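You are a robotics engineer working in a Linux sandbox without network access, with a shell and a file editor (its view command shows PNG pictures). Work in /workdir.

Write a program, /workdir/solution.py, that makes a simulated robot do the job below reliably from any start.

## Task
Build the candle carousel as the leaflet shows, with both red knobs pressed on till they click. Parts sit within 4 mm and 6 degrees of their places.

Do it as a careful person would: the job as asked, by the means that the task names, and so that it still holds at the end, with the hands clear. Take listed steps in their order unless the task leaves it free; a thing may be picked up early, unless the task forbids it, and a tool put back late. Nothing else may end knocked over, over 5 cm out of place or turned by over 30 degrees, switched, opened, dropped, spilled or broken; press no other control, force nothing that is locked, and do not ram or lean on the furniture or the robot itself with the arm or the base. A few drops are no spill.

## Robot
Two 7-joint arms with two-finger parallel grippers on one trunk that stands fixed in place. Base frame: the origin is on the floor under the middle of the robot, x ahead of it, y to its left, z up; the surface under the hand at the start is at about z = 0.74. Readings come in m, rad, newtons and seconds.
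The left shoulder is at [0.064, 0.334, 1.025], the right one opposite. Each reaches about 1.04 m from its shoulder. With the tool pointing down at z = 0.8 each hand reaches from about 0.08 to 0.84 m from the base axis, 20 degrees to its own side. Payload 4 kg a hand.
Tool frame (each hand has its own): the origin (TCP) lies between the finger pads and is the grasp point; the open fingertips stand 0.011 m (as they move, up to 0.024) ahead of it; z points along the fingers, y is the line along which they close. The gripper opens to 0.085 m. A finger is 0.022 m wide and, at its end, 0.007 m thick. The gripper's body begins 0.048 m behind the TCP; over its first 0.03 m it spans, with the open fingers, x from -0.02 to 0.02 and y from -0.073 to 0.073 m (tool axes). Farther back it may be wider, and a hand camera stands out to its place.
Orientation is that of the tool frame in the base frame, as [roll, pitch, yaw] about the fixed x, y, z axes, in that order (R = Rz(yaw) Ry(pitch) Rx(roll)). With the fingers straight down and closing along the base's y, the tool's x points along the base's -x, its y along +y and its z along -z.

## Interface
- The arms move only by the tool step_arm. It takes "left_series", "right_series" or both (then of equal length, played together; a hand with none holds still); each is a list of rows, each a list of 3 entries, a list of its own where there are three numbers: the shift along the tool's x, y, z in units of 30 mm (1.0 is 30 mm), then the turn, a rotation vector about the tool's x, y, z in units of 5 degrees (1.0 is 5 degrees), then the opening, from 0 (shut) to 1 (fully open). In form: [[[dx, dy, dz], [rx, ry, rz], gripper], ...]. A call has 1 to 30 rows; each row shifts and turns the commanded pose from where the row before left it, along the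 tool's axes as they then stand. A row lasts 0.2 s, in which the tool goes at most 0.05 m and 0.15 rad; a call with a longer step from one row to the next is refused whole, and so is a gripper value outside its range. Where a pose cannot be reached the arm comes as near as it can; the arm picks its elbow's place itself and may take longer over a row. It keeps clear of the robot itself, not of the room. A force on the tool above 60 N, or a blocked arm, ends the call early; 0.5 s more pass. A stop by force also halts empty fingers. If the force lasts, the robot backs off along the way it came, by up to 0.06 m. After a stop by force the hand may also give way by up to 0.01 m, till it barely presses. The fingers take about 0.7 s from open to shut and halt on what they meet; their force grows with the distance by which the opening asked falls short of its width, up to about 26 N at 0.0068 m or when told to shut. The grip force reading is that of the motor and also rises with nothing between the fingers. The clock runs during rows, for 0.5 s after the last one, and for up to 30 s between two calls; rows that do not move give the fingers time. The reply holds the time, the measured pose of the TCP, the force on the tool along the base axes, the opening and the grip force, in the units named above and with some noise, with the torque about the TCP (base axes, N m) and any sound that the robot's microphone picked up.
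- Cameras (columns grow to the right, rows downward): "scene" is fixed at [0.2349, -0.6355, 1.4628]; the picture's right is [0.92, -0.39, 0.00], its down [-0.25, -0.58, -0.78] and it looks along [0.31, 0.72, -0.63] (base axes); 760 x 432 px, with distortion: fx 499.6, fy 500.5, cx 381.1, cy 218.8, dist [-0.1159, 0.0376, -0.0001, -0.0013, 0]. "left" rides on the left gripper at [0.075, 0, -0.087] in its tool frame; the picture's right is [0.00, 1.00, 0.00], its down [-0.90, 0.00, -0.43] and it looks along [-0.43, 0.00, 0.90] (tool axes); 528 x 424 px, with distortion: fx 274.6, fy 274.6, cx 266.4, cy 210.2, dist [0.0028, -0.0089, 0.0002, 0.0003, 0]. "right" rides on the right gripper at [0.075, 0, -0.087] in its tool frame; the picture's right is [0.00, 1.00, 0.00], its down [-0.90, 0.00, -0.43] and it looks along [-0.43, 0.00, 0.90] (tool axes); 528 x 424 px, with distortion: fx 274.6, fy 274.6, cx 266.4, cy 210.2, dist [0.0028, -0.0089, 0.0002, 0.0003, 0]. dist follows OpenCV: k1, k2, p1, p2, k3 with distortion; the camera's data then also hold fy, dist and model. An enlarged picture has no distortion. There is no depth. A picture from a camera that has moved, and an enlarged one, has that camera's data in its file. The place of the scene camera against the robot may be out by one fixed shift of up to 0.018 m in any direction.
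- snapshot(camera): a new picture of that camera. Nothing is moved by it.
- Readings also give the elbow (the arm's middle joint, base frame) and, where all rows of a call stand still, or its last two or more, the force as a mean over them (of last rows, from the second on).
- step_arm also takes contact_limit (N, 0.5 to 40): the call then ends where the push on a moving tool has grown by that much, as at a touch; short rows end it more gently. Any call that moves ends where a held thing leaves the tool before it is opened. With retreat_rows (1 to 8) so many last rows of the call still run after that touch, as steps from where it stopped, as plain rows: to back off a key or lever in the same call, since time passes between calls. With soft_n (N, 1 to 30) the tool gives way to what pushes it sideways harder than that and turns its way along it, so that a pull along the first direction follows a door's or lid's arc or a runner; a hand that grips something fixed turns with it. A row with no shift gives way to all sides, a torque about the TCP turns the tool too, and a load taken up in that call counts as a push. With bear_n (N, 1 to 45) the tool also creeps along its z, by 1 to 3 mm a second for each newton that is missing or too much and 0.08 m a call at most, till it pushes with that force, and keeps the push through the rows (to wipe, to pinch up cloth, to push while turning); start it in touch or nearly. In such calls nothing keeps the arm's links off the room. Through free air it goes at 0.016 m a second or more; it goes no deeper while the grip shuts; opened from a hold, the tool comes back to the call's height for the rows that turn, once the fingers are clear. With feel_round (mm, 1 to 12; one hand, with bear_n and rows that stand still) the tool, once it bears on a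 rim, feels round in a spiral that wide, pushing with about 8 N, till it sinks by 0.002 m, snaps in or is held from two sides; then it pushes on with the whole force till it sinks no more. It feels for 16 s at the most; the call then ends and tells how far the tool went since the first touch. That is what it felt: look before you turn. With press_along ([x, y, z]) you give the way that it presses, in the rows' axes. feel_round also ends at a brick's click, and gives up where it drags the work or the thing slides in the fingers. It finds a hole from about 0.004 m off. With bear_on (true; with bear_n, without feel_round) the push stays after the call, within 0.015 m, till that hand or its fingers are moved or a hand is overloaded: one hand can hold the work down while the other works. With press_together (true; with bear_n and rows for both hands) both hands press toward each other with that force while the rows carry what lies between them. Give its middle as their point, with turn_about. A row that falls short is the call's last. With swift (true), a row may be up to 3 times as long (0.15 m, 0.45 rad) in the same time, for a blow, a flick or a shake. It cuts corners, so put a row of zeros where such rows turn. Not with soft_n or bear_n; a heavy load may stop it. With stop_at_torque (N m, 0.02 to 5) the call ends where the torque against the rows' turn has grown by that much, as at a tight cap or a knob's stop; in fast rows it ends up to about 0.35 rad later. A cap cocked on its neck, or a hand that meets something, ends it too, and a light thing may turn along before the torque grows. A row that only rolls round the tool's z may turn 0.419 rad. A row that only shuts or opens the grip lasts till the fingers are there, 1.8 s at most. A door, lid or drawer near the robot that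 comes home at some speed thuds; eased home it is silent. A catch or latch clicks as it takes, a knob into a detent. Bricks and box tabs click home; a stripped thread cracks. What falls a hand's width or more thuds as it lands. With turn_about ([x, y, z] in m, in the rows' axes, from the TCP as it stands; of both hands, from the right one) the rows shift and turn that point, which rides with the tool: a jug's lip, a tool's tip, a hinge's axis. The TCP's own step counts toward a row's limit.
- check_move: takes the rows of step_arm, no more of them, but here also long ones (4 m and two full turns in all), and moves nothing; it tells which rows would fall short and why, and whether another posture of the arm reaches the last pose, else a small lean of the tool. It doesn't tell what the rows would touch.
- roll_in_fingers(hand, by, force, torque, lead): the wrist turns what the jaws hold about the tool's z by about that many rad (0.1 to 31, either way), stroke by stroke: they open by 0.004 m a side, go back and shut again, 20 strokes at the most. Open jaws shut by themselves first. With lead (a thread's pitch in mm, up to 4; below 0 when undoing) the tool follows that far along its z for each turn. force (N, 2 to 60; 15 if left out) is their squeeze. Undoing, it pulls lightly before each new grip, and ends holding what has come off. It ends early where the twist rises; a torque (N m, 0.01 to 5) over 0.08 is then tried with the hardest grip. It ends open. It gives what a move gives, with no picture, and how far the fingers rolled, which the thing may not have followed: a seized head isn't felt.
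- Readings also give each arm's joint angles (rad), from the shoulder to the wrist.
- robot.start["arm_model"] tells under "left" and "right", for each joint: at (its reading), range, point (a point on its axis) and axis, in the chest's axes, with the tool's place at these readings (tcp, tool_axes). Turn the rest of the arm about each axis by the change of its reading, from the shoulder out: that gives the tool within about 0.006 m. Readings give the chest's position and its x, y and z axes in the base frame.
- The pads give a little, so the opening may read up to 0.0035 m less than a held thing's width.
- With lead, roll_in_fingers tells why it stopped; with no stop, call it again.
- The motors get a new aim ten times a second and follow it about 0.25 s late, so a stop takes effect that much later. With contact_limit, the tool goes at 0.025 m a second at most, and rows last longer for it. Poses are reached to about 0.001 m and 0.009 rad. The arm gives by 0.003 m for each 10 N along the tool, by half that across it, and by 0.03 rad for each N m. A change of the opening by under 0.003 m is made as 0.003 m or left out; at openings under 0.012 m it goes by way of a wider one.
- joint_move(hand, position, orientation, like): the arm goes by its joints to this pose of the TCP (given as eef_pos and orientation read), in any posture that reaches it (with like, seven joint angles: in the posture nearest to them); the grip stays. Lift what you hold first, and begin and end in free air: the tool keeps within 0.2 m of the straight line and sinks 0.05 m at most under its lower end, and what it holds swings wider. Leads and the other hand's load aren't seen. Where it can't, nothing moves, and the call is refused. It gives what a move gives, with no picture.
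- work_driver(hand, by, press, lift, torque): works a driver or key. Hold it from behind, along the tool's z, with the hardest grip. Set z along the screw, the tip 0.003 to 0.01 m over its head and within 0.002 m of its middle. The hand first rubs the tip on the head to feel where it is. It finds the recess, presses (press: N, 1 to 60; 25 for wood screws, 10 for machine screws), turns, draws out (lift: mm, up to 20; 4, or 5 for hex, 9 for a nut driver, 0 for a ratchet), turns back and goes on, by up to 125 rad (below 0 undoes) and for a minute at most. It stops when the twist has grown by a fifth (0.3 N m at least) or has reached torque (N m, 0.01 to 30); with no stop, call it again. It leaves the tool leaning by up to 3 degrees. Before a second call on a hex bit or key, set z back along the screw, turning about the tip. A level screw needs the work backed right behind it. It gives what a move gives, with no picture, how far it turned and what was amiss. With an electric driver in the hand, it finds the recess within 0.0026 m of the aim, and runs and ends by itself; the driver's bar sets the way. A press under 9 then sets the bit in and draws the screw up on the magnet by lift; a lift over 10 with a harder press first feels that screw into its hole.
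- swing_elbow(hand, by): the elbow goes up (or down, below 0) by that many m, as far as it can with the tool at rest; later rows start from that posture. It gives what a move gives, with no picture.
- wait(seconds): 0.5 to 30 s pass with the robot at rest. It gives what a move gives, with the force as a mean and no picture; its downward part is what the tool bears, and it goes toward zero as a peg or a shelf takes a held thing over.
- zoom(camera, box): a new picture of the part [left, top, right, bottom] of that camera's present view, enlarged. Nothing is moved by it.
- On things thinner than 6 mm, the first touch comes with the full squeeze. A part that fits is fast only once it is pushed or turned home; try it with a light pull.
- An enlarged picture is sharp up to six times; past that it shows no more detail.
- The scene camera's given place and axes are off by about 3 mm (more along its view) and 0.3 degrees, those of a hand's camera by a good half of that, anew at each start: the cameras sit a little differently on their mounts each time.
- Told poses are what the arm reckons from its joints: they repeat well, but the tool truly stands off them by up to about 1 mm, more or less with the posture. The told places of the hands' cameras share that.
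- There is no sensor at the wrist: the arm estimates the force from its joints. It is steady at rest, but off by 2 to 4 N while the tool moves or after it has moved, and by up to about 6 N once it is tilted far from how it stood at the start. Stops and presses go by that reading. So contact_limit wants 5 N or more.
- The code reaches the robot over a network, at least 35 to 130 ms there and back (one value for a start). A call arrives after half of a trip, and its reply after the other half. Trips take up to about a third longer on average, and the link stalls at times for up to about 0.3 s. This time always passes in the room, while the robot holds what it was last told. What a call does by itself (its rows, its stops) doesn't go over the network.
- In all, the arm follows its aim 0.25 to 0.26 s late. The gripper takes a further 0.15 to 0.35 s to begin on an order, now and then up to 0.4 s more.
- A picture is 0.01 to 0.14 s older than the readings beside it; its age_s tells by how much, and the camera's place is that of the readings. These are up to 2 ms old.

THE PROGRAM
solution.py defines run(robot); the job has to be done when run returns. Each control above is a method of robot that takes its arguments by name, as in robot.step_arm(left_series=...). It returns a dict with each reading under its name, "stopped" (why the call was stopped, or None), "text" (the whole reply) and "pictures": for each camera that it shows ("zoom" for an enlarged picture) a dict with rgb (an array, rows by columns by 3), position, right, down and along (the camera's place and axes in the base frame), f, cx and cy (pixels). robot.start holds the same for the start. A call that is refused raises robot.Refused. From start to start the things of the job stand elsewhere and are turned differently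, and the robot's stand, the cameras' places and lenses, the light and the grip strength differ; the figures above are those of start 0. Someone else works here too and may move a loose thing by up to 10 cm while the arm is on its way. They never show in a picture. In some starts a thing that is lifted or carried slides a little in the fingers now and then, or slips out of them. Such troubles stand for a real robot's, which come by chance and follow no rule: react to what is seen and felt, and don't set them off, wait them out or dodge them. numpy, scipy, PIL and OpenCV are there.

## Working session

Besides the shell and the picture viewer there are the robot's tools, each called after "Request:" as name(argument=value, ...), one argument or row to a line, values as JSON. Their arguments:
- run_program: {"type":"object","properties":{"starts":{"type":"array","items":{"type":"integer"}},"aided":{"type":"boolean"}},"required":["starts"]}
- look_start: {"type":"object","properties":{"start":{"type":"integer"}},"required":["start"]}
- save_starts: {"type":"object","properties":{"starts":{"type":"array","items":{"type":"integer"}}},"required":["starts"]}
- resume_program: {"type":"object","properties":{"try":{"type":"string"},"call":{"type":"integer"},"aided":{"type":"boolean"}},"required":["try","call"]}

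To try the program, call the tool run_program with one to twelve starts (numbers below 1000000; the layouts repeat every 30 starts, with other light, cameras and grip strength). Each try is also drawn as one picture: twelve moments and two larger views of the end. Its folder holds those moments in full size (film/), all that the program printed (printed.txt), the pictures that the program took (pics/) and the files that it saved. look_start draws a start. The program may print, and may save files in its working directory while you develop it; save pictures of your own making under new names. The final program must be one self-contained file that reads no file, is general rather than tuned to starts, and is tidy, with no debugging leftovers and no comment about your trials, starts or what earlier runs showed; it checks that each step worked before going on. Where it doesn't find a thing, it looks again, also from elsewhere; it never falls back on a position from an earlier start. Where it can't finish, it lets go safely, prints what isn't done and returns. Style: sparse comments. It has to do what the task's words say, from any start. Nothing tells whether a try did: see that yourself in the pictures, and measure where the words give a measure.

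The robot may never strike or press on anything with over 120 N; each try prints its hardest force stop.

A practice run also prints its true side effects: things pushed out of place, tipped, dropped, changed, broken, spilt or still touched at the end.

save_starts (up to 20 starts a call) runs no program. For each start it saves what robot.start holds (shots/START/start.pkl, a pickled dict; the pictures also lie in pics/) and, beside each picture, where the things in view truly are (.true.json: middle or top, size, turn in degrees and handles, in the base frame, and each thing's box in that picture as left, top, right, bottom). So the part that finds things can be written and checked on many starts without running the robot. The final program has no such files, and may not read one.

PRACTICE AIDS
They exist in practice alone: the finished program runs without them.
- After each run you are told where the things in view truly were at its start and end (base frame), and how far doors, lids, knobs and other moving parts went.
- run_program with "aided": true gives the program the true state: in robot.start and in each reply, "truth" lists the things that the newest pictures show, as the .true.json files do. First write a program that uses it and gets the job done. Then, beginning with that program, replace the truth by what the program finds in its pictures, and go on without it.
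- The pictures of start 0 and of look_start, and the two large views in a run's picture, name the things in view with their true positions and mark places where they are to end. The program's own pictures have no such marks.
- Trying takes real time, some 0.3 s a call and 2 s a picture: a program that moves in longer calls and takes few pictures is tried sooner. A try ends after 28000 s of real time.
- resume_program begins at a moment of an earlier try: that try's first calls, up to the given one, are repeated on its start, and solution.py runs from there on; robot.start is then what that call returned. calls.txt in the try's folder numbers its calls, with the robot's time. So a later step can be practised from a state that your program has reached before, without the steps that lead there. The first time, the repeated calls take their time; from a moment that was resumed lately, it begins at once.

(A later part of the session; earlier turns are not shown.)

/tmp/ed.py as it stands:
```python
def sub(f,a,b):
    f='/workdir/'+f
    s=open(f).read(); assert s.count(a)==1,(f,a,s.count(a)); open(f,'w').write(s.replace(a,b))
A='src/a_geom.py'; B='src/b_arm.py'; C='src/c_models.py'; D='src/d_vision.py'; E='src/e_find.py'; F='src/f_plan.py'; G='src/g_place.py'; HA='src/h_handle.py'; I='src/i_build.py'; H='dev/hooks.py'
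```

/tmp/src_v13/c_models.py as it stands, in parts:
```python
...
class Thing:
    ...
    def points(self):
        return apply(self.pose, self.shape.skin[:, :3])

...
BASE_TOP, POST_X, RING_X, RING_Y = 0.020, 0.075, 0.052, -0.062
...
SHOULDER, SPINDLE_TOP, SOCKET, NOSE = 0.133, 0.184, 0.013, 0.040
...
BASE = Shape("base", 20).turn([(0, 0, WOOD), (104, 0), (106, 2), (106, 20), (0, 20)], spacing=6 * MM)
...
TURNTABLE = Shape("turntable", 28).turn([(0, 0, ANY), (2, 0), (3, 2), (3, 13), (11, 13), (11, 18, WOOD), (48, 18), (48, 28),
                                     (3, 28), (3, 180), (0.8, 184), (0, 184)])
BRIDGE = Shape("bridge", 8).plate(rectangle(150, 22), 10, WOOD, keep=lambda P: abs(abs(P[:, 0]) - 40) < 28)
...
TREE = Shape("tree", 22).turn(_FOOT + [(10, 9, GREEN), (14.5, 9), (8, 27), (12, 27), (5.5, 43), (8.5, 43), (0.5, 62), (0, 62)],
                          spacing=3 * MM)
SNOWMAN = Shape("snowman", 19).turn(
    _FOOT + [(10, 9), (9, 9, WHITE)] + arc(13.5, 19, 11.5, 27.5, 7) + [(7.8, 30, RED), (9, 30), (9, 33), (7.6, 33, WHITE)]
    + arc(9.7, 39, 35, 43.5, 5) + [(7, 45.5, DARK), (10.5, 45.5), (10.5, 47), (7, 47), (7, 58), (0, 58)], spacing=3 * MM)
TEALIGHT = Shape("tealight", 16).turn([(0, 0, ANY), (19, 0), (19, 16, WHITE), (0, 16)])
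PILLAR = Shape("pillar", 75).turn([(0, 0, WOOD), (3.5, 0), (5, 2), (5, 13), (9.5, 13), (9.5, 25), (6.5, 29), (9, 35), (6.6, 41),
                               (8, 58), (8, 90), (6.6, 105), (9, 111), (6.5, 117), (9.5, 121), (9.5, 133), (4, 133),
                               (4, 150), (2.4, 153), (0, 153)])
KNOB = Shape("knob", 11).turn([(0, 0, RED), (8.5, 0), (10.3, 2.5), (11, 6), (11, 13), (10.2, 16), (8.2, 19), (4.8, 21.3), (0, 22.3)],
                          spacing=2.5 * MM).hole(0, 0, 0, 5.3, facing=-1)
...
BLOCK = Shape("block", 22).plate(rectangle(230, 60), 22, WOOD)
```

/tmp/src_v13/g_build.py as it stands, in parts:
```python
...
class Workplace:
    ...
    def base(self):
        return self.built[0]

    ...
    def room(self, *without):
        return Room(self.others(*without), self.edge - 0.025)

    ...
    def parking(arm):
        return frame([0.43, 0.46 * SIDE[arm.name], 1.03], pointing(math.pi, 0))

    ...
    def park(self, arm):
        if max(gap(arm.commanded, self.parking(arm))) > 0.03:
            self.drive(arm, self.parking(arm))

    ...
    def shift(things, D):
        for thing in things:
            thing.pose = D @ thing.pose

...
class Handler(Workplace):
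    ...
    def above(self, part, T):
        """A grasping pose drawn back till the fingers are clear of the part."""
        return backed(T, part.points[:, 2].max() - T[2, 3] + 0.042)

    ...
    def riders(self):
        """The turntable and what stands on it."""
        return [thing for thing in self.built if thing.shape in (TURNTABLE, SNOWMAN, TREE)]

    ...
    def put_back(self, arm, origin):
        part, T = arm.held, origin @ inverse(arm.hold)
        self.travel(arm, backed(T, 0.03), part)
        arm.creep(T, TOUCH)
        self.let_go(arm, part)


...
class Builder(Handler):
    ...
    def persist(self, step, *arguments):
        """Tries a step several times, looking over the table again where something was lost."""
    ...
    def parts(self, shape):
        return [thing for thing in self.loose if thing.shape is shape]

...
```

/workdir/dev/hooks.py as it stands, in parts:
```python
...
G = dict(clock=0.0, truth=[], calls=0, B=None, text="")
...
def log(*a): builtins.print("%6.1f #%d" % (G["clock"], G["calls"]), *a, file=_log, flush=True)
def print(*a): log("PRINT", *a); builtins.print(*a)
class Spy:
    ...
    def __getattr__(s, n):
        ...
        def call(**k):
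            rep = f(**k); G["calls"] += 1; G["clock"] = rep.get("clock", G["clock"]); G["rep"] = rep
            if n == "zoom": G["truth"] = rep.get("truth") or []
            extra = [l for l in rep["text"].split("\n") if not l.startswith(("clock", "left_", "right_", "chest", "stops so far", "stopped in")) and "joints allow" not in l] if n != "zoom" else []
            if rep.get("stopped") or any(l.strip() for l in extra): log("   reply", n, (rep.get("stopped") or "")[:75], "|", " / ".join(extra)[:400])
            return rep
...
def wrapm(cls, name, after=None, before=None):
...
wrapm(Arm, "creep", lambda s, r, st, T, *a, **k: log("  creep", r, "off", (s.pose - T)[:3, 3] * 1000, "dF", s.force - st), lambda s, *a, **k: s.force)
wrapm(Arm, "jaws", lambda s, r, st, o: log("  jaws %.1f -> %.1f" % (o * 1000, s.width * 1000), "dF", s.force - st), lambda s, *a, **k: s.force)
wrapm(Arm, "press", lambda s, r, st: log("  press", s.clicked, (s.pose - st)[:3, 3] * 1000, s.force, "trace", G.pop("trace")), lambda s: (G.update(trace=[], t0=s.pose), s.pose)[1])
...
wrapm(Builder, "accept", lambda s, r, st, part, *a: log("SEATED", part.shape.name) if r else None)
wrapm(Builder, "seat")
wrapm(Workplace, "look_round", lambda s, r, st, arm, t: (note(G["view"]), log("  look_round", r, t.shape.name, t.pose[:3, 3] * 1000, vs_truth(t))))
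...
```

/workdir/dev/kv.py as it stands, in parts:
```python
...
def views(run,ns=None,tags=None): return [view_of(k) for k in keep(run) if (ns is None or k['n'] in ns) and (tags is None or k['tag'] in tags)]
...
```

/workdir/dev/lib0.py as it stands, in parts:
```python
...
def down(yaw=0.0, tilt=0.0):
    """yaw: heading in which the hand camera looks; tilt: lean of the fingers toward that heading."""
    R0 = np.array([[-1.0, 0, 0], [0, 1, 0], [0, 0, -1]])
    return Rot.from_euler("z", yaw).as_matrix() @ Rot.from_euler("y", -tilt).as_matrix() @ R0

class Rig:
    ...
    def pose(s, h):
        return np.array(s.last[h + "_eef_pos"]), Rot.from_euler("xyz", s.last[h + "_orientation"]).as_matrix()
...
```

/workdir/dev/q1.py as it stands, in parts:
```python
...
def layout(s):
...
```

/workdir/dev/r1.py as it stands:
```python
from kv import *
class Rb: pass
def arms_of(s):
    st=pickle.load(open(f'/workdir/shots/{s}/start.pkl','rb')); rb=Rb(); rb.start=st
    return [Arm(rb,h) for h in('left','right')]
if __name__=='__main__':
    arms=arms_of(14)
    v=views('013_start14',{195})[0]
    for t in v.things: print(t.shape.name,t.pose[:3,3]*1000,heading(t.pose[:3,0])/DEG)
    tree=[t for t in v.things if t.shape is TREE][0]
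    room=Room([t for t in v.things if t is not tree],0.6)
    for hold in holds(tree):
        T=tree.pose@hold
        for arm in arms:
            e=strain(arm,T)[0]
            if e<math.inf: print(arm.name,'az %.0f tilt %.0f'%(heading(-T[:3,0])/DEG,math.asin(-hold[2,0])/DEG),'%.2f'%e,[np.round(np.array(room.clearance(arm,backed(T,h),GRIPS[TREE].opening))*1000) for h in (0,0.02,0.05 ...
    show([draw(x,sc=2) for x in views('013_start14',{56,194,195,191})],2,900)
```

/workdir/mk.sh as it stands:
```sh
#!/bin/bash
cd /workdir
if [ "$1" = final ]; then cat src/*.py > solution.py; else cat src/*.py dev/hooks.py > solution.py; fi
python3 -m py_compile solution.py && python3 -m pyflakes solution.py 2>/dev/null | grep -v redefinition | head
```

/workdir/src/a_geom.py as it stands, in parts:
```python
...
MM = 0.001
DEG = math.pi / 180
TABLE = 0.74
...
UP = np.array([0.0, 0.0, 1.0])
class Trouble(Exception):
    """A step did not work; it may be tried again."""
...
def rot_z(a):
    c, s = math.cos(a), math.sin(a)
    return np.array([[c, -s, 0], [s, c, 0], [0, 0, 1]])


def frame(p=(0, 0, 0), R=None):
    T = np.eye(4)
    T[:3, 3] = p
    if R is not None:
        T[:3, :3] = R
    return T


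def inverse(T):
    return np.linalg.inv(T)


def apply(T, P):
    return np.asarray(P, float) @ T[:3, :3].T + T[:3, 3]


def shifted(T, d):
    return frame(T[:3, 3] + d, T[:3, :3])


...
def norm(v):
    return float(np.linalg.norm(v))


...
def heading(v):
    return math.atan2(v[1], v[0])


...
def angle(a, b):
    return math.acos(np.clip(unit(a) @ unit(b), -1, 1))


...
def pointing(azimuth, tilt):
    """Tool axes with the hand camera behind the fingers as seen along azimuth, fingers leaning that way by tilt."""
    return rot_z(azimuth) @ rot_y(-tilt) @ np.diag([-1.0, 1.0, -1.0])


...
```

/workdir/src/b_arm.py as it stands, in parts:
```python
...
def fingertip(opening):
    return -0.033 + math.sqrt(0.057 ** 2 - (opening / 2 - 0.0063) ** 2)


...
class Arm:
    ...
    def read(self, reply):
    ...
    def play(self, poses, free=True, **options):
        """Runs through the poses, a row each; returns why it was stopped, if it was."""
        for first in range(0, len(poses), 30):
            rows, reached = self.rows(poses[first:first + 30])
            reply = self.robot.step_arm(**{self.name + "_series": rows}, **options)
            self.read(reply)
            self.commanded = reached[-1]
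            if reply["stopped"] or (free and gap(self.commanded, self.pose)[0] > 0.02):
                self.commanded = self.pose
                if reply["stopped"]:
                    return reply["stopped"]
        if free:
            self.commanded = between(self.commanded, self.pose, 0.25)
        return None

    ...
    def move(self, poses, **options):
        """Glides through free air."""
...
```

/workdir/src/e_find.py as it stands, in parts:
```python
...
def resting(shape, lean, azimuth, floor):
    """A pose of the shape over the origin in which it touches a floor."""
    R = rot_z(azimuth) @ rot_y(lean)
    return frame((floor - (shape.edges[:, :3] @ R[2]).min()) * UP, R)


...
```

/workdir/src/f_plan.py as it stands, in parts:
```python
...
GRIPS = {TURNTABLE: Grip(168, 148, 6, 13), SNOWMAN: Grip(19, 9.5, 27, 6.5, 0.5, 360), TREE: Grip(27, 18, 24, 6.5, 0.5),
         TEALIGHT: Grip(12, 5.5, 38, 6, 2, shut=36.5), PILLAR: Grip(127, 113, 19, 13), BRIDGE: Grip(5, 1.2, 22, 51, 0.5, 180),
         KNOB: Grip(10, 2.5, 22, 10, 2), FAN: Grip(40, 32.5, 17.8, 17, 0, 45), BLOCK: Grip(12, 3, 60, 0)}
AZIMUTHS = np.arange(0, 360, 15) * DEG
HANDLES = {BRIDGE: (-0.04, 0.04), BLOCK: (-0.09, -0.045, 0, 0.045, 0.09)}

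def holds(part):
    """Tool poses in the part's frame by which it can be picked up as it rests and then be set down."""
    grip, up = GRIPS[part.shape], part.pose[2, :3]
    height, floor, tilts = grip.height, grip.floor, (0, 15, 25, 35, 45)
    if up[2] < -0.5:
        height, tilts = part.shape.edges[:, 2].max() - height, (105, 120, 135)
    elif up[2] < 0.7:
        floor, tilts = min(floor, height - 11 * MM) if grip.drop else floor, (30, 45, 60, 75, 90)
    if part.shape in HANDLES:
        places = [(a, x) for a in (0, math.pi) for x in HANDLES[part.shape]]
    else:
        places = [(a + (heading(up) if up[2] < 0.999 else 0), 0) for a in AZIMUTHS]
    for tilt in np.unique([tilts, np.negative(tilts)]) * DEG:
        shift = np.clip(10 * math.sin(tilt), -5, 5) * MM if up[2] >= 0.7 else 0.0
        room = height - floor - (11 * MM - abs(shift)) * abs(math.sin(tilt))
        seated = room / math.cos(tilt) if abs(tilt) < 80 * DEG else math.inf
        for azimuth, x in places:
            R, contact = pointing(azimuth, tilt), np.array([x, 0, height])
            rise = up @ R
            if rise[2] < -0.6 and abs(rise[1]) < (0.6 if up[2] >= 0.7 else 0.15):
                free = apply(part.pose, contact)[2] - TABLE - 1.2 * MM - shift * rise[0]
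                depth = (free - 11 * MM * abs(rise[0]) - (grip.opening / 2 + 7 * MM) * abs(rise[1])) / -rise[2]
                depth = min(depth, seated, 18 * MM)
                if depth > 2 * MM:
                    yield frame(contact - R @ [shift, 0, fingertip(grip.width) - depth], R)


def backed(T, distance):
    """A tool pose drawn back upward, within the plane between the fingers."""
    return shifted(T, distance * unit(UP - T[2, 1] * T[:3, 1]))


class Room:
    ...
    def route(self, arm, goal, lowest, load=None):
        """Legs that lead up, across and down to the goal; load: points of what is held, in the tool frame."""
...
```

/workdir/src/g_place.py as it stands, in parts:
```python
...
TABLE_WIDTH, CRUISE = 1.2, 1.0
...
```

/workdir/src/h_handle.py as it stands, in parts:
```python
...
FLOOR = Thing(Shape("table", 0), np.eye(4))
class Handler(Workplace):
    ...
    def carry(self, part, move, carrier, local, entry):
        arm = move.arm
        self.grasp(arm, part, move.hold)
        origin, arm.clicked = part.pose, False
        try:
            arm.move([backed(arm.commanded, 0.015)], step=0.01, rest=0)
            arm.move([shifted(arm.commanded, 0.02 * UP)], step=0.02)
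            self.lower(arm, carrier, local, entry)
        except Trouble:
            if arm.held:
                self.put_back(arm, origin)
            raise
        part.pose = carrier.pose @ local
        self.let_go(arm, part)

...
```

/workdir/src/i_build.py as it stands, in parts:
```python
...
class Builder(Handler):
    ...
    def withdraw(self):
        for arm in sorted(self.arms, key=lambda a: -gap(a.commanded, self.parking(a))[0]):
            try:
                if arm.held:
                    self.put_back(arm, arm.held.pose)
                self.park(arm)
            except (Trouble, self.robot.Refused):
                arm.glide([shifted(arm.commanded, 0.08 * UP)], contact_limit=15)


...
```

```bash
cd /workdir && PYTHONPATH=/tmp python3 - <<'E'
from ed import *
s=open('/workdir/'+F).read()
a=s.index('def holds'); b=s.index('def backed')
s=s[:a]+'''def holds(part):
    """Tool poses in the part's frame by which it can be picked up as it rests and then be set down."""
    grip, up = GRIPS[part.shape], part.pose[2, :3]
    height, floor, tilts, fallen = grip.height, grip.floor, (0, 15, 25, 35, 45), up[2] < 0.7
    if up[2] < -0.5:
        height, tilts = part.shape.edges[:, 2].max() - height, (105, 120, 135)
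    elif fallen:
        floor, tilts = 1.2 * MM - grip.drop, (30, 45, 52, 60, 75, 90)
    if part.shape in HANDLES:
        places = [(a, x) for a in (0, math.pi) for x in HANDLES[part.shape]]
    else:
        places = [(a + (heading(up) if up[2] < 0.999 else 0), 0) for a in AZIMUTHS]
    for tilt in np.unique([tilts, np.negative(tilts)]) * DEG:
        lean = math.sin(tilt)
        shifts = np.array([0, -2.5, 2.5, -5, 5] if fallen else [np.clip(10 * lean, -5, 5)]) * MM
        seated = (height - floor - 11 * MM * abs(lean) + shifts * lean) / math.cos(tilt) if abs(tilt) < 80 * DEG else math.inf
        for azimuth, x in places:
            R, contact = pointing(azimuth, tilt), np.array([x, 0, height])
            rise = up @ R
            if rise[2] < -0.6 and abs(rise[1]) < (0.15 if fallen else 0.6):
                free = apply(part.pose, contact)[2] - TABLE - 1.2 * MM - shifts * rise[0]
                depths = (free - 11 * MM * abs(rise[0]) - (grip.opening / 2 + 7 * MM) * abs(rise[1])) / -rise[2]
                depths = np.minimum(np.minimum(depths, seated), 18 * MM)
                i = depths.argmax()
                if depths[i] > 2 * MM:
                    yield frame(contact - R @ [shifts[i], 0, fingertip(grip.width) - depths[i]], R)


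'''+s[b:]
open('/workdir/'+F,'w').write(s)
sub(B,'''            reply = self.robot.step_arm(**{self.name + "_series": rows}, **options)
''','''            try:
                reply = self.robot.step_arm(**{self.name + "_series": rows}, **options)
            except self.robot.Refused as refusal:
                raise Trouble(f"a move was refused: {refusal}")
''')
sub(I,'''                if arm.held:
                    self.put_back(arm, arm.held.pose)
                self.park(arm)
            except (Trouble, self.robot.Refused):''','''                self.park(arm)
            except Trouble:''')
sub(H,'''            rep = f(**k); G["calls"] += 1''','''            fake = False
            if n == "step_arm" and G.get("drop") is not None:
                key = G["droparm"].name + "_series"
                if key in k:
                    rows = k[key]
                    if G["drop"] < len(rows):
                        wide = (G["droparm"].width + 0.012) / 0.085
                        k[key] = [[r[0], r[1], r[2] if i < G["drop"] else wide] for i, r in enumerate(rows[:G["drop"] + 3])]
                        k[key] = (k[key] + [[[0, 0, 0], [0, 0, 0], wide]] * 4)[:30]; fake = True; G["drop"] = None
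                    else: G["drop"] -= len(rows)
            rep = f(**k)
            if fake: rep = dict(rep, text=rep["text"] + "\\nFAKE left the tool", stopped="fake drop")
            G["calls"] += 1''')
sub(H,'''wrapm(Builder, "seat")''','''def b_seat(s, part, move, *a):
    if part.shape.name in DROPS and part not in G.setdefault("dropped", []):
        G["dropped"].append(part); G["next_drop"] = True
wrapm(Builder, "seat", None, b_seat)
def a_grasp(s, r, st, arm, part, hold):
    if G.pop("next_drop", None):
        G["drop"] = int(np.random.default_rng(int(abs(arm.pose[0, 3]) * 1e7)).integers(5, 30)); G["droparm"] = arm
wrapm(Handler, "grasp", a_grasp)
wrapm(Handler, "lower", lambda *a: G.update(drop=None))
wrapm(Handler, "relay", lambda s, r, st, part, *a: log("RELAY", part.shape.name, r))
wrapm(Handler, "slide_block", lambda s, r, st, part: log("SLIDE", r))
DROPS = ()''')
sub(H,'''s.width * 1000), "dF"''','''s.width * 1000), "grip %.1f" % G["rep"].get(s.name + "_grasp_force", 0), "dF"''')
E
cd dev; cat > r4.py <<'E'
from r1 import *
class Sim(Builder):
    def __init__(s,arms,built,loose,edge=0.62):
        s.arms,s.built,s.loose,s.edge,s.block_moved,s.fast,s.tried=arms,built,loose,edge,False,[],[]
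    def carry(s,part,move,carrier,local,entry):
        arm=move.arm; T=part.pose@move.hold
        arm.opening=GRIPS[part.shape].opening; arm.commanded=s.parking(arm); arm.width=arm.opening
        s.room().route(arm,s.above(part,T),CRUISE)
        arm.commanded=shifted(T,0.035*UP); arm.width=GRIPS[part.shape].width
        s.room(part).route(arm,shifted(carrier.pose@local@move.hold,(entry+0.022)*UP),arm.commanded[2,3],apply(inverse(move.hold),part.shape.skin[::3,:3]))
        s.log.append('%s %s%.0f/%.0f d%.1f'%('relay' if carrier is FLOOR else 'seat',arm.name[0],np.sign(-move.hold[2,0])*angle(-move.hold[:3,2],UP)/DEG,angle(-T[:3,2],UP)/DEG,
             (fingertip(arm.width)-apply(inverse(move.hold),GRIPS[part.shape].height*UP)[2])*1000))
        part.pose=carrier.pose@local; arm.commanded=s.parking(arm); arm.clicked=True
    def confirm(s,*a): pass
    def read_nose(s,*a): pass
    def survey(s): s.log.append('survey')
    def grasp(s,arm,part,hold): s.log.append('slide'); arm.glide=lambda *a,**k:None
    def let_go(s,*a): pass
    def spin(s,yaw):
        r=s.riders(); s.shift(r,s.base.pose@frame((BASE_TOP-SOCKET)*UP,rot_z(yaw))@inverse(r[0].pose))
if __name__=='__main__':
    v=views('013_start14',{195})[0]; n=len(v.built)
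    S=Sim(arms_of(14),v.things[:n],v.things[n:]); S.log=[]
    t0=time.time(); S.persist(S.fit_figure,S.parts(TREE)[0],1); print(S.log,time.time()-t0,S.parts(BLOCK)[0].pose[:3,3])
    v=views('013_start1',{249})[0]; n=len(v.built)
    S=Sim(arms_of(1),v.things[:n],v.things[n:]); S.log=[]
    p=S.parts(PILLAR)[0]; p.pose=shifted(resting(PILLAR,90*DEG,heading(np.array([0.505-0.582,-0.304+0.313])),TABLE),[0.582,-0.313,0])
    t0=time.time(); S.persist(S.fit_part,p,frame([-POST_X,0,0.007])); print(S.log,time.time()-t0)
E
cd ..; ./mk.sh; cd dev; python3 r4.py
```

```text
room had to be made round the tree; going at it again
the tree had to be set down anew; going at it again
['slide', 'relay r15/15 d7.1', 'seat l35/35 d6.8'] 12.241079330444336 [ 0.63 -0.28  0.74]
['seat r90/0 d8.3'] 0.3818929195404053
```

```bash
cd /workdir/dev && cat > r5.py <<'E'
from r4 import *
import q1,io,contextlib
def stage(s,upto):
    arms,things=q1.layout(s); things=[Thing(SH[t.shape.name],t.pose) for t in things]
    base=[t for t in things if t.shape is BASE][0]
    S=Sim(arms_of(s),[base],[t for t in things if t is not base],max(0.62,max(t.points[:,1].max() for t in things)+0.04)); S.log=[]
    foot=0.007; P=[(TURNTABLE,[(0,0,foot)]),(SNOWMAN,[(0,-.03,.0285)]),(TREE,[(0,.03,.0285)]),(TEALIGHT,[(k*RING_X,RING_Y,.02) for k in(-1,1)]),(PILLAR,[(k*POST_X,0,foot) for k in(-1,1)]),(BRIDGE,[(0,0,.14)]),(KNOB,[(k*POST_X,0,.15) for k in(-1,1)])]
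    for sh,pl in P:
        if sh is upto: return S,pl
        for p in pl:
            if S.parts(sh): t=S.parts(sh)[0]; t.pose=base.pose@frame(p); S.loose.remove(t); S.built.append(t)
rng=np.random.default_rng(int(sys.argv[1]))
for it in range(int(sys.argv[2])):
    sh,lean=[(PILLAR,90),(TURNTABLE,107),(TREE,103),(SNOWMAN,90),(KNOB,90),(KNOB,170),(TEALIGHT,180),(PILLAR,90)][it%8]
    s=int(rng.integers(20)); S,pl=stage(s,sh)
    if not S.parts(sh) or not S.parts(BLOCK) or (sh is not TURNTABLE and S.built[1].shape is not TURNTABLE): continue
    p=S.parts(sh)[0]; o=p.pose[:3,3].copy(); tree=S.room(p).tree
    for _ in range(999):
        T=resting(sh,lean*DEG,rng.uniform(0,6.3),TABLE); c=o+rng.uniform()*(S.base.middle-o)+rng.normal(size=3)*0.05
        p.pose=shifted(T,(c-apply(T,sh.middle*UP))*[1,1,0]); Q=p.points
        if tree.query(Q)[0].min()>0.006 and Q[:,0].min()>0.4 and Q[:,0].max()<0.76 and norm((p.middle-S.base.middle)[:2])>0.11 and (abs(apply(inverse(S.parts(BLOCK)[0].pose),p.middle))[:2]>[.115,.03]).any(): break
    where=(p.middle*1000).round(),round(heading(p.pose[:3,2])/DEG),round(tree.query(Q)[0].min()*1000); t0=time.time()
    try:
        with contextlib.redirect_stdout(io.StringIO()) as f:
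            if sh in(TREE,SNOWMAN): S.persist(S.fit_figure,p,1 if sh is TREE else -1)
            else: S.persist(S.fit_part,p,frame(pl[int(rng.integers(len(pl)))]))
        r='ok'
    except Trouble as e: r='FAIL '+str(e)
    print(sh.name,lean,s,*where,r,[l for l in S.log if l!='survey'][:5],f.getvalue().count('free way'),'%.0fs'%(time.time()-t0),flush=True)
E
OMP_NUM_THREADS=1 nohup python3 r5.py 0 96 > r5.log 2>&1 &
sleep 45; cat r5.log
```

```text
pillar 90 17 [ 591. -184.  750.] -76 12 ok ['slide', 'seat r60/30 d6.1'] 0 2s
turntable 107 3 [591. -69. 787.] -68 9 FAIL there is no way to take hold of the turntable [] 0 18s
tree 103 2 [475. 212. 753.] -71 8 ok ['relay l0/0 d6.5', 'relay l-60/43 d9.0', 'seat l35/35 d6.8'] 0 4s
snowman 90 9 [ 573. -154.  753.] -78 7 FAIL room had to be made round the snowman ['relay l0/0 d7.5', 'relay l0/0 d7.5', 'relay l0/0 d7.5', 'relay l0/0 d7.5', 'relay l0/0 d7.5'] 0 3s
knob 90 18 [492. -59. 751.] 81 36 FAIL room had to be made round the knob ['relay l0/0 d7.5', 'relay r0/0 d7.5', 'relay r0/0 d7.5', 'relay r0/0 d7.5', 'relay r0/0 d7.5'] 0 12s
```

Request:
run_program(
  starts=[30,31,32,33,44,43,36,38],
  aided=true,
)

```text
start 30: the program ran to its end; ended at 657 s after 380 calls; force stops 0; side effects: none; picture: runs/015_start30/film.png
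truly, at the start (base frame, m): carousel base middle [0.635, 0.185, 0.753], turned -92.0 degrees; carousel turntable middle [0.62, -0.061, 0.827], turned 144.0 degrees; turned fir tree middle [0.441, -0.051, 0.771], turned -47.0 degrees; turned snowman middle [0.677, -0.309, 0.769], turned 102.0 degrees; carousel pillar middle [0.7, -0.16, 0.825], turned -84.0 degrees; carousel pillar middle [0.706, -0.219, 0.825], turned -84.0 degrees; carousel bridge middle [0.516, 0.444, 0.745], turned -101.0 degrees; carousel fan middle [0.661, 0.4, 0.765], turned -90.0 degrees; carousel tealight middle [0.482, 0.228, 0.748], turned 108.0 degrees; carousel tealight middle [0.437, 0.362, 0.748], turned 79.0 degrees; ball knob middle [0.536, -0.084, 0.751], turned 133.0 degrees; ball knob middle [0.53, 0.037, 0.751], turned -23.0 degrees; spindle block middle [0.697, -0.13, 0.751], turned -84.0 degrees; carousel leaflet middle [0.877, 0.372, 0.873], turned -87.0 degrees; box leaflet middle [0.861, -0.08, 0.873], turned 90.0 degrees
truly, at the end (base frame, m): carousel base middle [0.635, 0.185, 0.753], turned -92.0 degrees; carousel turntable middle [0.636, 0.185, 0.84], turned -91.0 degrees; turned fir tree middle [0.666, 0.185, 0.8], turned -77.0 degrees; turned snowman middle [0.605, 0.185, 0.798], turned -91.0 degrees; carousel pillar middle [0.638, 0.26, 0.823], turned -70.0 degrees; carousel pillar middle [0.633, 0.11, 0.823], turned -55.0 degrees; carousel bridge middle [0.635, 0.184, 0.885], turned -92.0 degrees; carousel fan middle [0.635, 0.185, 0.939], turned -91.0 degrees; carousel tealight middle [0.572, 0.135, 0.768], turned 121.0 degrees; carousel tealight middle [0.575, 0.24, 0.768], turned 62.0 degrees; ball knob middle [0.633, 0.11, 0.901], turned 147.0 degrees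; ball knob middle [0.638, 0.26, 0.901], turned 3.0 degrees
truly, parts that move: brown pizza box right side turns from 90 (shut) to 0 (open) degrees: 0 at the start, 0 to 0 on the way, 0 at the end; brown pizza box right lid wing turns from 90 (shut) to 0 (open) degrees: 0 at the start, 0 to 0 on the way, 0 at the end
the snowman had to be set down anew; going at it again

start 31: the program ran to its end; ended at 657 s after 383 calls; force stops 0; side effects: none; picture: runs/015_start31/film.png
truly, at the start (base frame, m): carousel base middle [0.639, -0.077, 0.753], turned -92.0 degrees; carousel turntable middle [0.564, -0.399, 0.832], turned -91.0 degrees; turned fir tree middle [0.441, -0.522, 0.771], turned 138.0 degrees; turned snowman middle [0.555, -0.226, 0.769], turned 175.0 degrees; carousel pillar middle [0.686, -0.383, 0.825], turned -87.0 degrees; carousel pillar middle [0.689, -0.443, 0.825], turned -87.0 degrees; carousel bridge middle [0.463, 0.265, 0.745], turned 50.0 degrees; carousel fan middle [0.648, 0.183, 0.765], turned -92.0 degrees; carousel tealight middle [0.479, -0.058, 0.748], turned 63.0 degrees; carousel tealight middle [0.423, -0.229, 0.748], turned 86.0 degrees; ball knob middle [0.612, -0.482, 0.751], turned 117.0 degrees; ball knob middle [0.43, -0.412, 0.751], turned -44.0 degrees; spindle block middle [0.684, -0.353, 0.751], turned -87.0 degrees; carousel leaflet middle [0.866, 0.206, 0.873], turned -90.0 degrees; box leaflet middle [0.861, -0.28, 0.873], turned 90.0 degrees
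truly, at the end (base frame, m): carousel base middle [0.639, -0.077, 0.753], turned -92.0 degrees; carousel turntable middle [0.639, -0.077, 0.84], turned -93.0 degrees; turned snowman middle [0.608, -0.076, 0.798], turned -93.0 degrees; carousel pillar middle [0.641, -0.002, 0.823], turned -58.0 degrees; carousel pillar middle [0.636, -0.152, 0.823], turned -58.0 degrees; carousel bridge middle [0.639, -0.077, 0.885], turned 88.0 degrees; carousel fan middle [0.639, -0.077, 0.939], turned -92.0 degrees; carousel tealight middle [0.578, -0.023, 0.768], turned 48.0 degrees; carousel tealight middle [0.575, -0.128, 0.768], turned 99.0 degrees; ball knob middle [0.636, -0.152, 0.901], turned 144.0 degrees; ball knob middle [0.641, -0.002, 0.901], turned -37.0 degrees; spindle block middle [0.684, -0.353, 0.751], turned -87.0 degrees
truly, parts that move: brown pizza box right side turns from 90 (shut) to 0 (open) degrees: 0 at the start, 0 to 0 on the way, 0 at the end; brown pizza box right back ear turns from 90 (shut) to 0 (open) degrees: 0 at the start, 0 to 0 on the way, 0 at the end
the tealight has slipped out of the fingers; going at it again

start 32: the program ran to its end; ended at 643 s after 354 calls; force stops 0; side effects: none; picture: runs/015_start32/film.png
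truly, at the start (base frame, m): carousel base middle [0.636, 0.139, 0.753], turned -90.0 degrees; carousel turntable middle [0.512, -0.109, 0.827], turned 104.0 degrees; turned fir tree middle [0.436, 0.154, 0.771], turned -88.0 degrees; turned snowman middle [0.482, -0.279, 0.769], turned 98.0 degrees; carousel pillar middle [0.633, -0.164, 0.825], turned -67.0 degrees; carousel pillar middle [0.656, -0.219, 0.825], turned -67.0 degrees; carousel bridge middle [0.505, 0.355, 0.745], turned -119.0 degrees; carousel fan middle [0.632, 0.574, 0.765], turned -90.0 degrees; carousel tealight middle [0.479, 0.063, 0.748], turned -24.0 degrees; carousel tealight middle [0.432, 0.211, 0.748], turned -62.0 degrees; ball knob middle [0.423, -0.04, 0.751], turned 169.0 degrees; ball knob middle [0.631, -0.29, 0.751], turned -87.0 degrees; spindle block middle [0.621, -0.136, 0.751], turned -67.0 degrees; carousel leaflet middle [0.879, 0.38, 0.873], turned -90.0 degrees
truly, at the end (base frame, m): carousel base middle [0.636, 0.139, 0.753], turned -90.0 degrees; carousel turntable middle [0.636, 0.14, 0.84], turned 90.0 degrees; turned fir tree middle [0.666, 0.14, 0.8], turned -162.0 degrees; turned snowman middle [0.605, 0.139, 0.798], turned -90.0 degrees; carousel pillar middle [0.636, 0.215, 0.823], turned -18.0 degrees; carousel pillar middle [0.636, 0.065, 0.823], turned -39.0 degrees; carousel bridge middle [0.636, 0.14, 0.885], turned -90.0 degrees; carousel fan middle [0.636, 0.14, 0.939], turned -134.0 degrees; carousel tealight middle [0.574, 0.087, 0.768], turned -8.0 degrees; carousel tealight middle [0.574, 0.192, 0.768], turned -64.0 degrees; ball knob middle [0.636, 0.214, 0.901], turned -162.0 degrees; ball knob middle [0.636, 0.065, 0.901], turned -41.0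 degrees
truly, parts that move: brown pizza box right back ear turns from 90 (shut) to 0 (open) degrees: 0 at the start, 0 to 0 on the way, 0 at the end

start 33: the program ran to its end; ended at 724 s after 417 calls; force stops 0; side effects: none; picture: runs/015_start33/film.png
truly, at the start (base frame, m): carousel base middle [0.622, 0.105, 0.753], turned -86.0 degrees; carousel turntable middle [0.684, -0.121, 0.842], turned -59.0 degrees; turned fir tree middle [0.44, -0.063, 0.771], turned 11.0 degrees; turned snowman middle [0.538, -0.259, 0.769], turned -62.0 degrees; carousel pillar middle [0.686, -0.211, 0.825], turned -89.0 degrees; carousel pillar middle [0.688, -0.271, 0.825], turned -89.0 degrees; carousel bridge middle [0.495, 0.262, 0.745], turned -177.0 degrees; carousel fan middle [0.681, 0.336, 0.765], turned -180.0 degrees; carousel tealight middle [0.536, 0.337, 0.748], turned 95.0 degrees; carousel tealight middle [0.479, -0.152, 0.748], turned -165.0 degrees; ball knob middle [0.539, -0.089, 0.751], turned -39.0 degrees; ball knob middle [0.455, -0.232, 0.751], turned 123.0 degrees; spindle block middle [0.685, -0.181, 0.751], turned -89.0 degrees; carousel leaflet middle [0.887, 0.322, 0.873], turned -89.0 degrees
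truly, at the end (base frame, m): carousel base middle [0.622, 0.105, 0.753], turned -86.0 degrees; carousel turntable middle [0.622, 0.106, 0.84], turned 95.0 degrees; turned fir tree middle [0.652, 0.108, 0.8], turned -44.0 degrees; turned snowman middle [0.592, 0.103, 0.798], turned -85.0 degrees; carousel pillar middle [0.617, 0.18, 0.823], turned -86.0 degrees; carousel pillar middle [0.628, 0.031, 0.823], turned -56.0 degrees; carousel bridge middle [0.622, 0.106, 0.885], turned 94.0 degrees; carousel fan middle [0.622, 0.105, 0.939], turned 140.0 degrees; carousel tealight middle [0.557, 0.153, 0.768], turned 68.0 degrees; carousel tealight middle [0.565, 0.049, 0.768], turned -144.0 degrees; ball knob middle [0.617, 0.18, 0.901], turned -20.0 degrees; ball knob middle [0.628, 0.031, 0.901], turned 158.0 degrees
truly, parts that move: brown pizza box right front ear turns from 90 (shut) to 0 (open) degrees: -0 at the start, -0 to -0 on the way, -0 at the end
the tealight has slipped out of the fingers; going at it again
the bridge has slipped out of the fingers; going at it again

start 44: the program ran to its end; ended at 767 s after 444 calls; force stops 0; side effects: none; picture: runs/015_start44/film.png
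truly, at the start (base frame, m): carousel base middle [0.594, 0.009, 0.753], turned -86.0 degrees; carousel turntable middle [0.564, -0.231, 0.827], turned -145.0 degrees; turned fir tree middle [0.724, -0.388, 0.771], turned 156.0 degrees; turned snowman middle [0.393, -0.254, 0.769], turned -46.0 degrees; carousel pillar middle [0.656, -0.341, 0.825], turned -88.0 degrees; carousel pillar middle [0.657, -0.401, 0.825], turned -88.0 degrees; carousel bridge middle [0.474, 0.204, 0.745], turned 145.0 degrees; carousel fan middle [0.655, 0.285, 0.765], turned -90.0 degrees; carousel tealight middle [0.423, 0.061, 0.748], turned 51.0 degrees; carousel tealight middle [0.468, -0.229, 0.748], turned 130.0 degrees; ball knob middle [0.595, -0.476, 0.751], turned 10.0 degrees; ball knob middle [0.545, -0.432, 0.751], turned 59.0 degrees; spindle block middle [0.655, -0.311, 0.751], turned -88.0 degrees; box leaflet middle [0.861, -0.23, 0.873], turned 90.0 degrees
truly, at the end (base frame, m): carousel base middle [0.594, 0.009, 0.753], turned -86.0 degrees; carousel turntable middle [0.594, 0.009, 0.84], turned -87.0 degrees; turned fir tree middle [0.624, 0.011, 0.8], turned 117.0 degrees; turned snowman middle [0.564, 0.007, 0.798], turned -87.0 degrees; carousel pillar middle [0.589, 0.084, 0.823], turned -53.0 degrees; carousel pillar middle [0.599, -0.066, 0.823], turned -55.0 degrees; carousel bridge middle [0.594, 0.009, 0.885], turned 94.0 degrees; carousel fan middle [0.594, 0.008, 0.939], turned -131.0 degrees; carousel tealight middle [0.529, 0.057, 0.768], turned 39.0 degrees; carousel tealight middle [0.536, -0.047, 0.768], turned 150.0 degrees; ball knob middle [0.599, -0.066, 0.901], turned 61.0 degrees; ball knob middle [0.59, 0.084, 0.901], turned 98.0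 degrees; spindle block middle [0.633, -0.276, 0.751], turned -88.0 degrees
truly, parts that move: brown pizza box right lid wing turns from 90 (shut) to 0 (open) degrees: 0 at the start, 0 to 0 on the way, 0 at the end; brown pizza box right back ear turns from 90 (shut) to 0 (open) degrees: 0 at the start, 0 to 0 on the way, 0 at the end
room had to be made round the tree; going at it again
the tree had to be set down anew; going at it again
the tealight has slipped out of the fingers; going at it again
the tealight has slipped out of the fingers; going at it again

start 43: the program ran to its end; ended at 724 s after 385 calls; force stops 0; side effects: none; picture: runs/015_start43/film.png
truly, at the start (base frame, m): carousel base middle [0.627, 0.093, 0.753], turned -88.0 degrees; carousel turntable middle [0.534, -0.164, 0.827], turned 120.0 degrees; turned fir tree middle [0.41, -0.322, 0.771], turned -100.0 degrees; turned snowman middle [0.457, -0.218, 0.769], turned 40.0 degrees; carousel pillar middle [0.653, -0.255, 0.825], turned -86.0 degrees; carousel pillar middle [0.657, -0.315, 0.825], turned -86.0 degrees; carousel bridge middle [0.5, 0.362, 0.745], turned 78.0 degrees; carousel fan middle [0.651, 0.324, 0.765], turned 4.0 degrees; carousel tealight middle [0.437, 0.226, 0.748], turned -54.0 degrees; carousel tealight middle [0.442, 0.12, 0.748], turned 9.0 degrees; ball knob middle [0.532, -0.336, 0.751], turned 141.0 degrees; ball knob middle [0.557, -0.244, 0.751], turned 158.0 degrees; spindle block middle [0.651, -0.225, 0.751], turned -86.0 degrees; carousel leaflet middle [0.88, 0.314, 0.873], turned -91.0 degrees
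truly, at the end (base frame, m): carousel base middle [0.627, 0.093, 0.753], turned -88.0 degrees; carousel turntable middle [0.628, 0.093, 0.84], turned -88.0 degrees; turned fir tree middle [0.658, 0.094, 0.8], turned -172.0 degrees; turned snowman middle [0.597, 0.091, 0.798], turned -88.0 degrees; carousel pillar middle [0.626, 0.168, 0.823], turned -66.0 degrees; carousel pillar middle [0.63, 0.018, 0.823], turned -53.0 degrees; carousel bridge middle [0.628, 0.093, 0.885], turned 92.0 degrees; carousel fan middle [0.628, 0.093, 0.939], turned 2.0 degrees; carousel tealight middle [0.564, 0.143, 0.768], turned -69.0 degrees; carousel tealight middle [0.567, 0.039, 0.768], turned 23.0 degrees; ball knob middle [0.63, 0.018, 0.901], turned 159.0 degrees; ball knob middle [0.626, 0.168, 0.901], turned -171.0 degrees; spindle block middle [0.651, -0.225, 0.751], turned -86.0 degrees
truly, parts that move: brown pizza box right side turns from 90 (shut) to 0 (open) degrees: 0 at the start, 0 to 0 on the way, 0 at the end; brown pizza box right front ear turns from 90 (shut) to 0 (open) degrees: -0 at the start, -0 to -0 on the way, -0 at the end
the turntable is not where it was expected; going at it again
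the turntable is not where it was expected; going at it again

start 36: the program ran to its end; ended at 741 s after 413 calls; force stops 0; side effects: none; picture: runs/015_start36/film.png
truly, at the start (base frame, m): carousel base middle [0.626, 0.018, 0.753], turned -92.0 degrees; carousel turntable middle [0.585, -0.217, 0.832], turned -88.0 degrees; turned fir tree middle [0.551, -0.422, 0.771], turned 53.0 degrees; turned snowman middle [0.506, -0.336, 0.769], turned -175.0 degrees; carousel pillar middle [0.696, -0.28, 0.825], turned -92.0 degrees; carousel pillar middle [0.694, -0.34, 0.825], turned -92.0 degrees; carousel bridge middle [0.481, 0.445, 0.745], turned 99.0 degrees; carousel fan middle [0.647, 0.323, 0.765], turned -157.0 degrees; carousel tealight middle [0.444, 0.303, 0.748], turned 121.0 degrees; carousel tealight middle [0.511, -0.13, 0.748], turned 1.0 degrees; ball knob middle [0.426, -0.202, 0.751], turned -19.0 degrees; ball knob middle [0.588, -0.322, 0.751], turned 150.0 degrees; spindle block middle [0.697, -0.25, 0.751], turned -92.0 degrees; box leaflet middle [0.861, -0.18, 0.873], turned 90.0 degrees; carousel leaflet middle [0.888, 0.264, 0.873], turned -91.0 degrees
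truly, at the end (base frame, m): carousel base middle [0.626, 0.018, 0.753], turned -92.0 degrees; carousel turntable middle [0.626, 0.018, 0.84], turned -92.0 degrees; carousel pillar middle [0.628, 0.093, 0.823], turned -59.0 degrees; carousel pillar middle [0.623, -0.057, 0.823], turned -65.0 degrees; carousel bridge middle [0.626, 0.019, 0.885], turned 88.0 degrees; carousel fan middle [0.626, 0.018, 0.939], turned 178.0 degrees; carousel tealight middle [0.566, 0.073, 0.768], turned 120.0 degrees; carousel tealight middle [0.562, -0.032, 0.768], turned 16.0 degrees; ball knob middle [0.628, 0.093, 0.901], turned -68.0 degrees; ball knob middle [0.623, -0.057, 0.901], turned 177.0 degrees; spindle block middle [0.697, -0.25, 0.751], turned -92.0 degrees
the tealight has slipped out of the fingers; going at it again
the knob does not sit right; going at it again

start 38: the program ran to its end; ended at 667 s after 378 calls; force stops 0; side effects: none; picture: runs/015_start38/film.png
truly, at the start (base frame, m): carousel base middle [0.635, 0.1, 0.753], turned -90.0 degrees; carousel turntable middle [0.478, -0.345, 0.832], turned 159.0 degrees; turned fir tree middle [0.646, -0.387, 0.771], turned 77.0 degrees; turned snowman middle [0.41, -0.027, 0.769], turned 53.0 degrees; carousel pillar middle [0.688, -0.189, 0.825], turned -89.0 degrees; carousel pillar middle [0.689, -0.249, 0.825], turned -89.0 degrees; carousel bridge middle [0.577, 0.507, 0.745], turned 27.0 degrees; carousel fan middle [0.633, 0.338, 0.765], turned -84.0 degrees; carousel tealight middle [0.542, -0.124, 0.748], turned -38.0 degrees; carousel tealight middle [0.483, 0.089, 0.748], turned 171.0 degrees; ball knob middle [0.452, -0.102, 0.751], turned 20.0 degrees;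 ball knob middle [0.603, -0.105, 0.751], turned 130.0 degrees; spindle block middle [0.687, -0.159, 0.751], turned -89.0 degrees; box leaflet middle [0.861, -0.13, 0.873], turned 90.0 degrees; carousel leaflet middle [0.889, 0.323, 0.873], turned -91.0 degrees
truly, at the end (base frame, m): carousel base middle [0.635, 0.1, 0.753], turned -90.0 degrees; carousel turntable middle [0.635, 0.1, 0.84], turned -90.0 degrees; turned snowman middle [0.605, 0.1, 0.798], turned -89.0 degrees; carousel pillar middle [0.635, 0.175, 0.823], turned -89.0 degrees; carousel pillar middle [0.635, 0.025, 0.823], turned -59.0 degrees; carousel bridge middle [0.635, 0.1, 0.885], turned -90.0 degrees; carousel fan middle [0.635, 0.1, 0.939], turned -89.0 degrees; carousel tealight middle [0.573, 0.047, 0.768], turned -24.0 degrees; carousel tealight middle [0.573, 0.152, 0.768], turned 169.0 degrees; ball knob middle [0.635, 0.175, 0.901], turned 50.0 degrees; ball knob middle [0.635, 0.025, 0.901], turned 146.0 degrees
truly, parts that move: brown pizza box right side turns from 90 (shut) to 0 (open) degrees: 0 at the start, 0 to 0 on the way, 0 at the end
```

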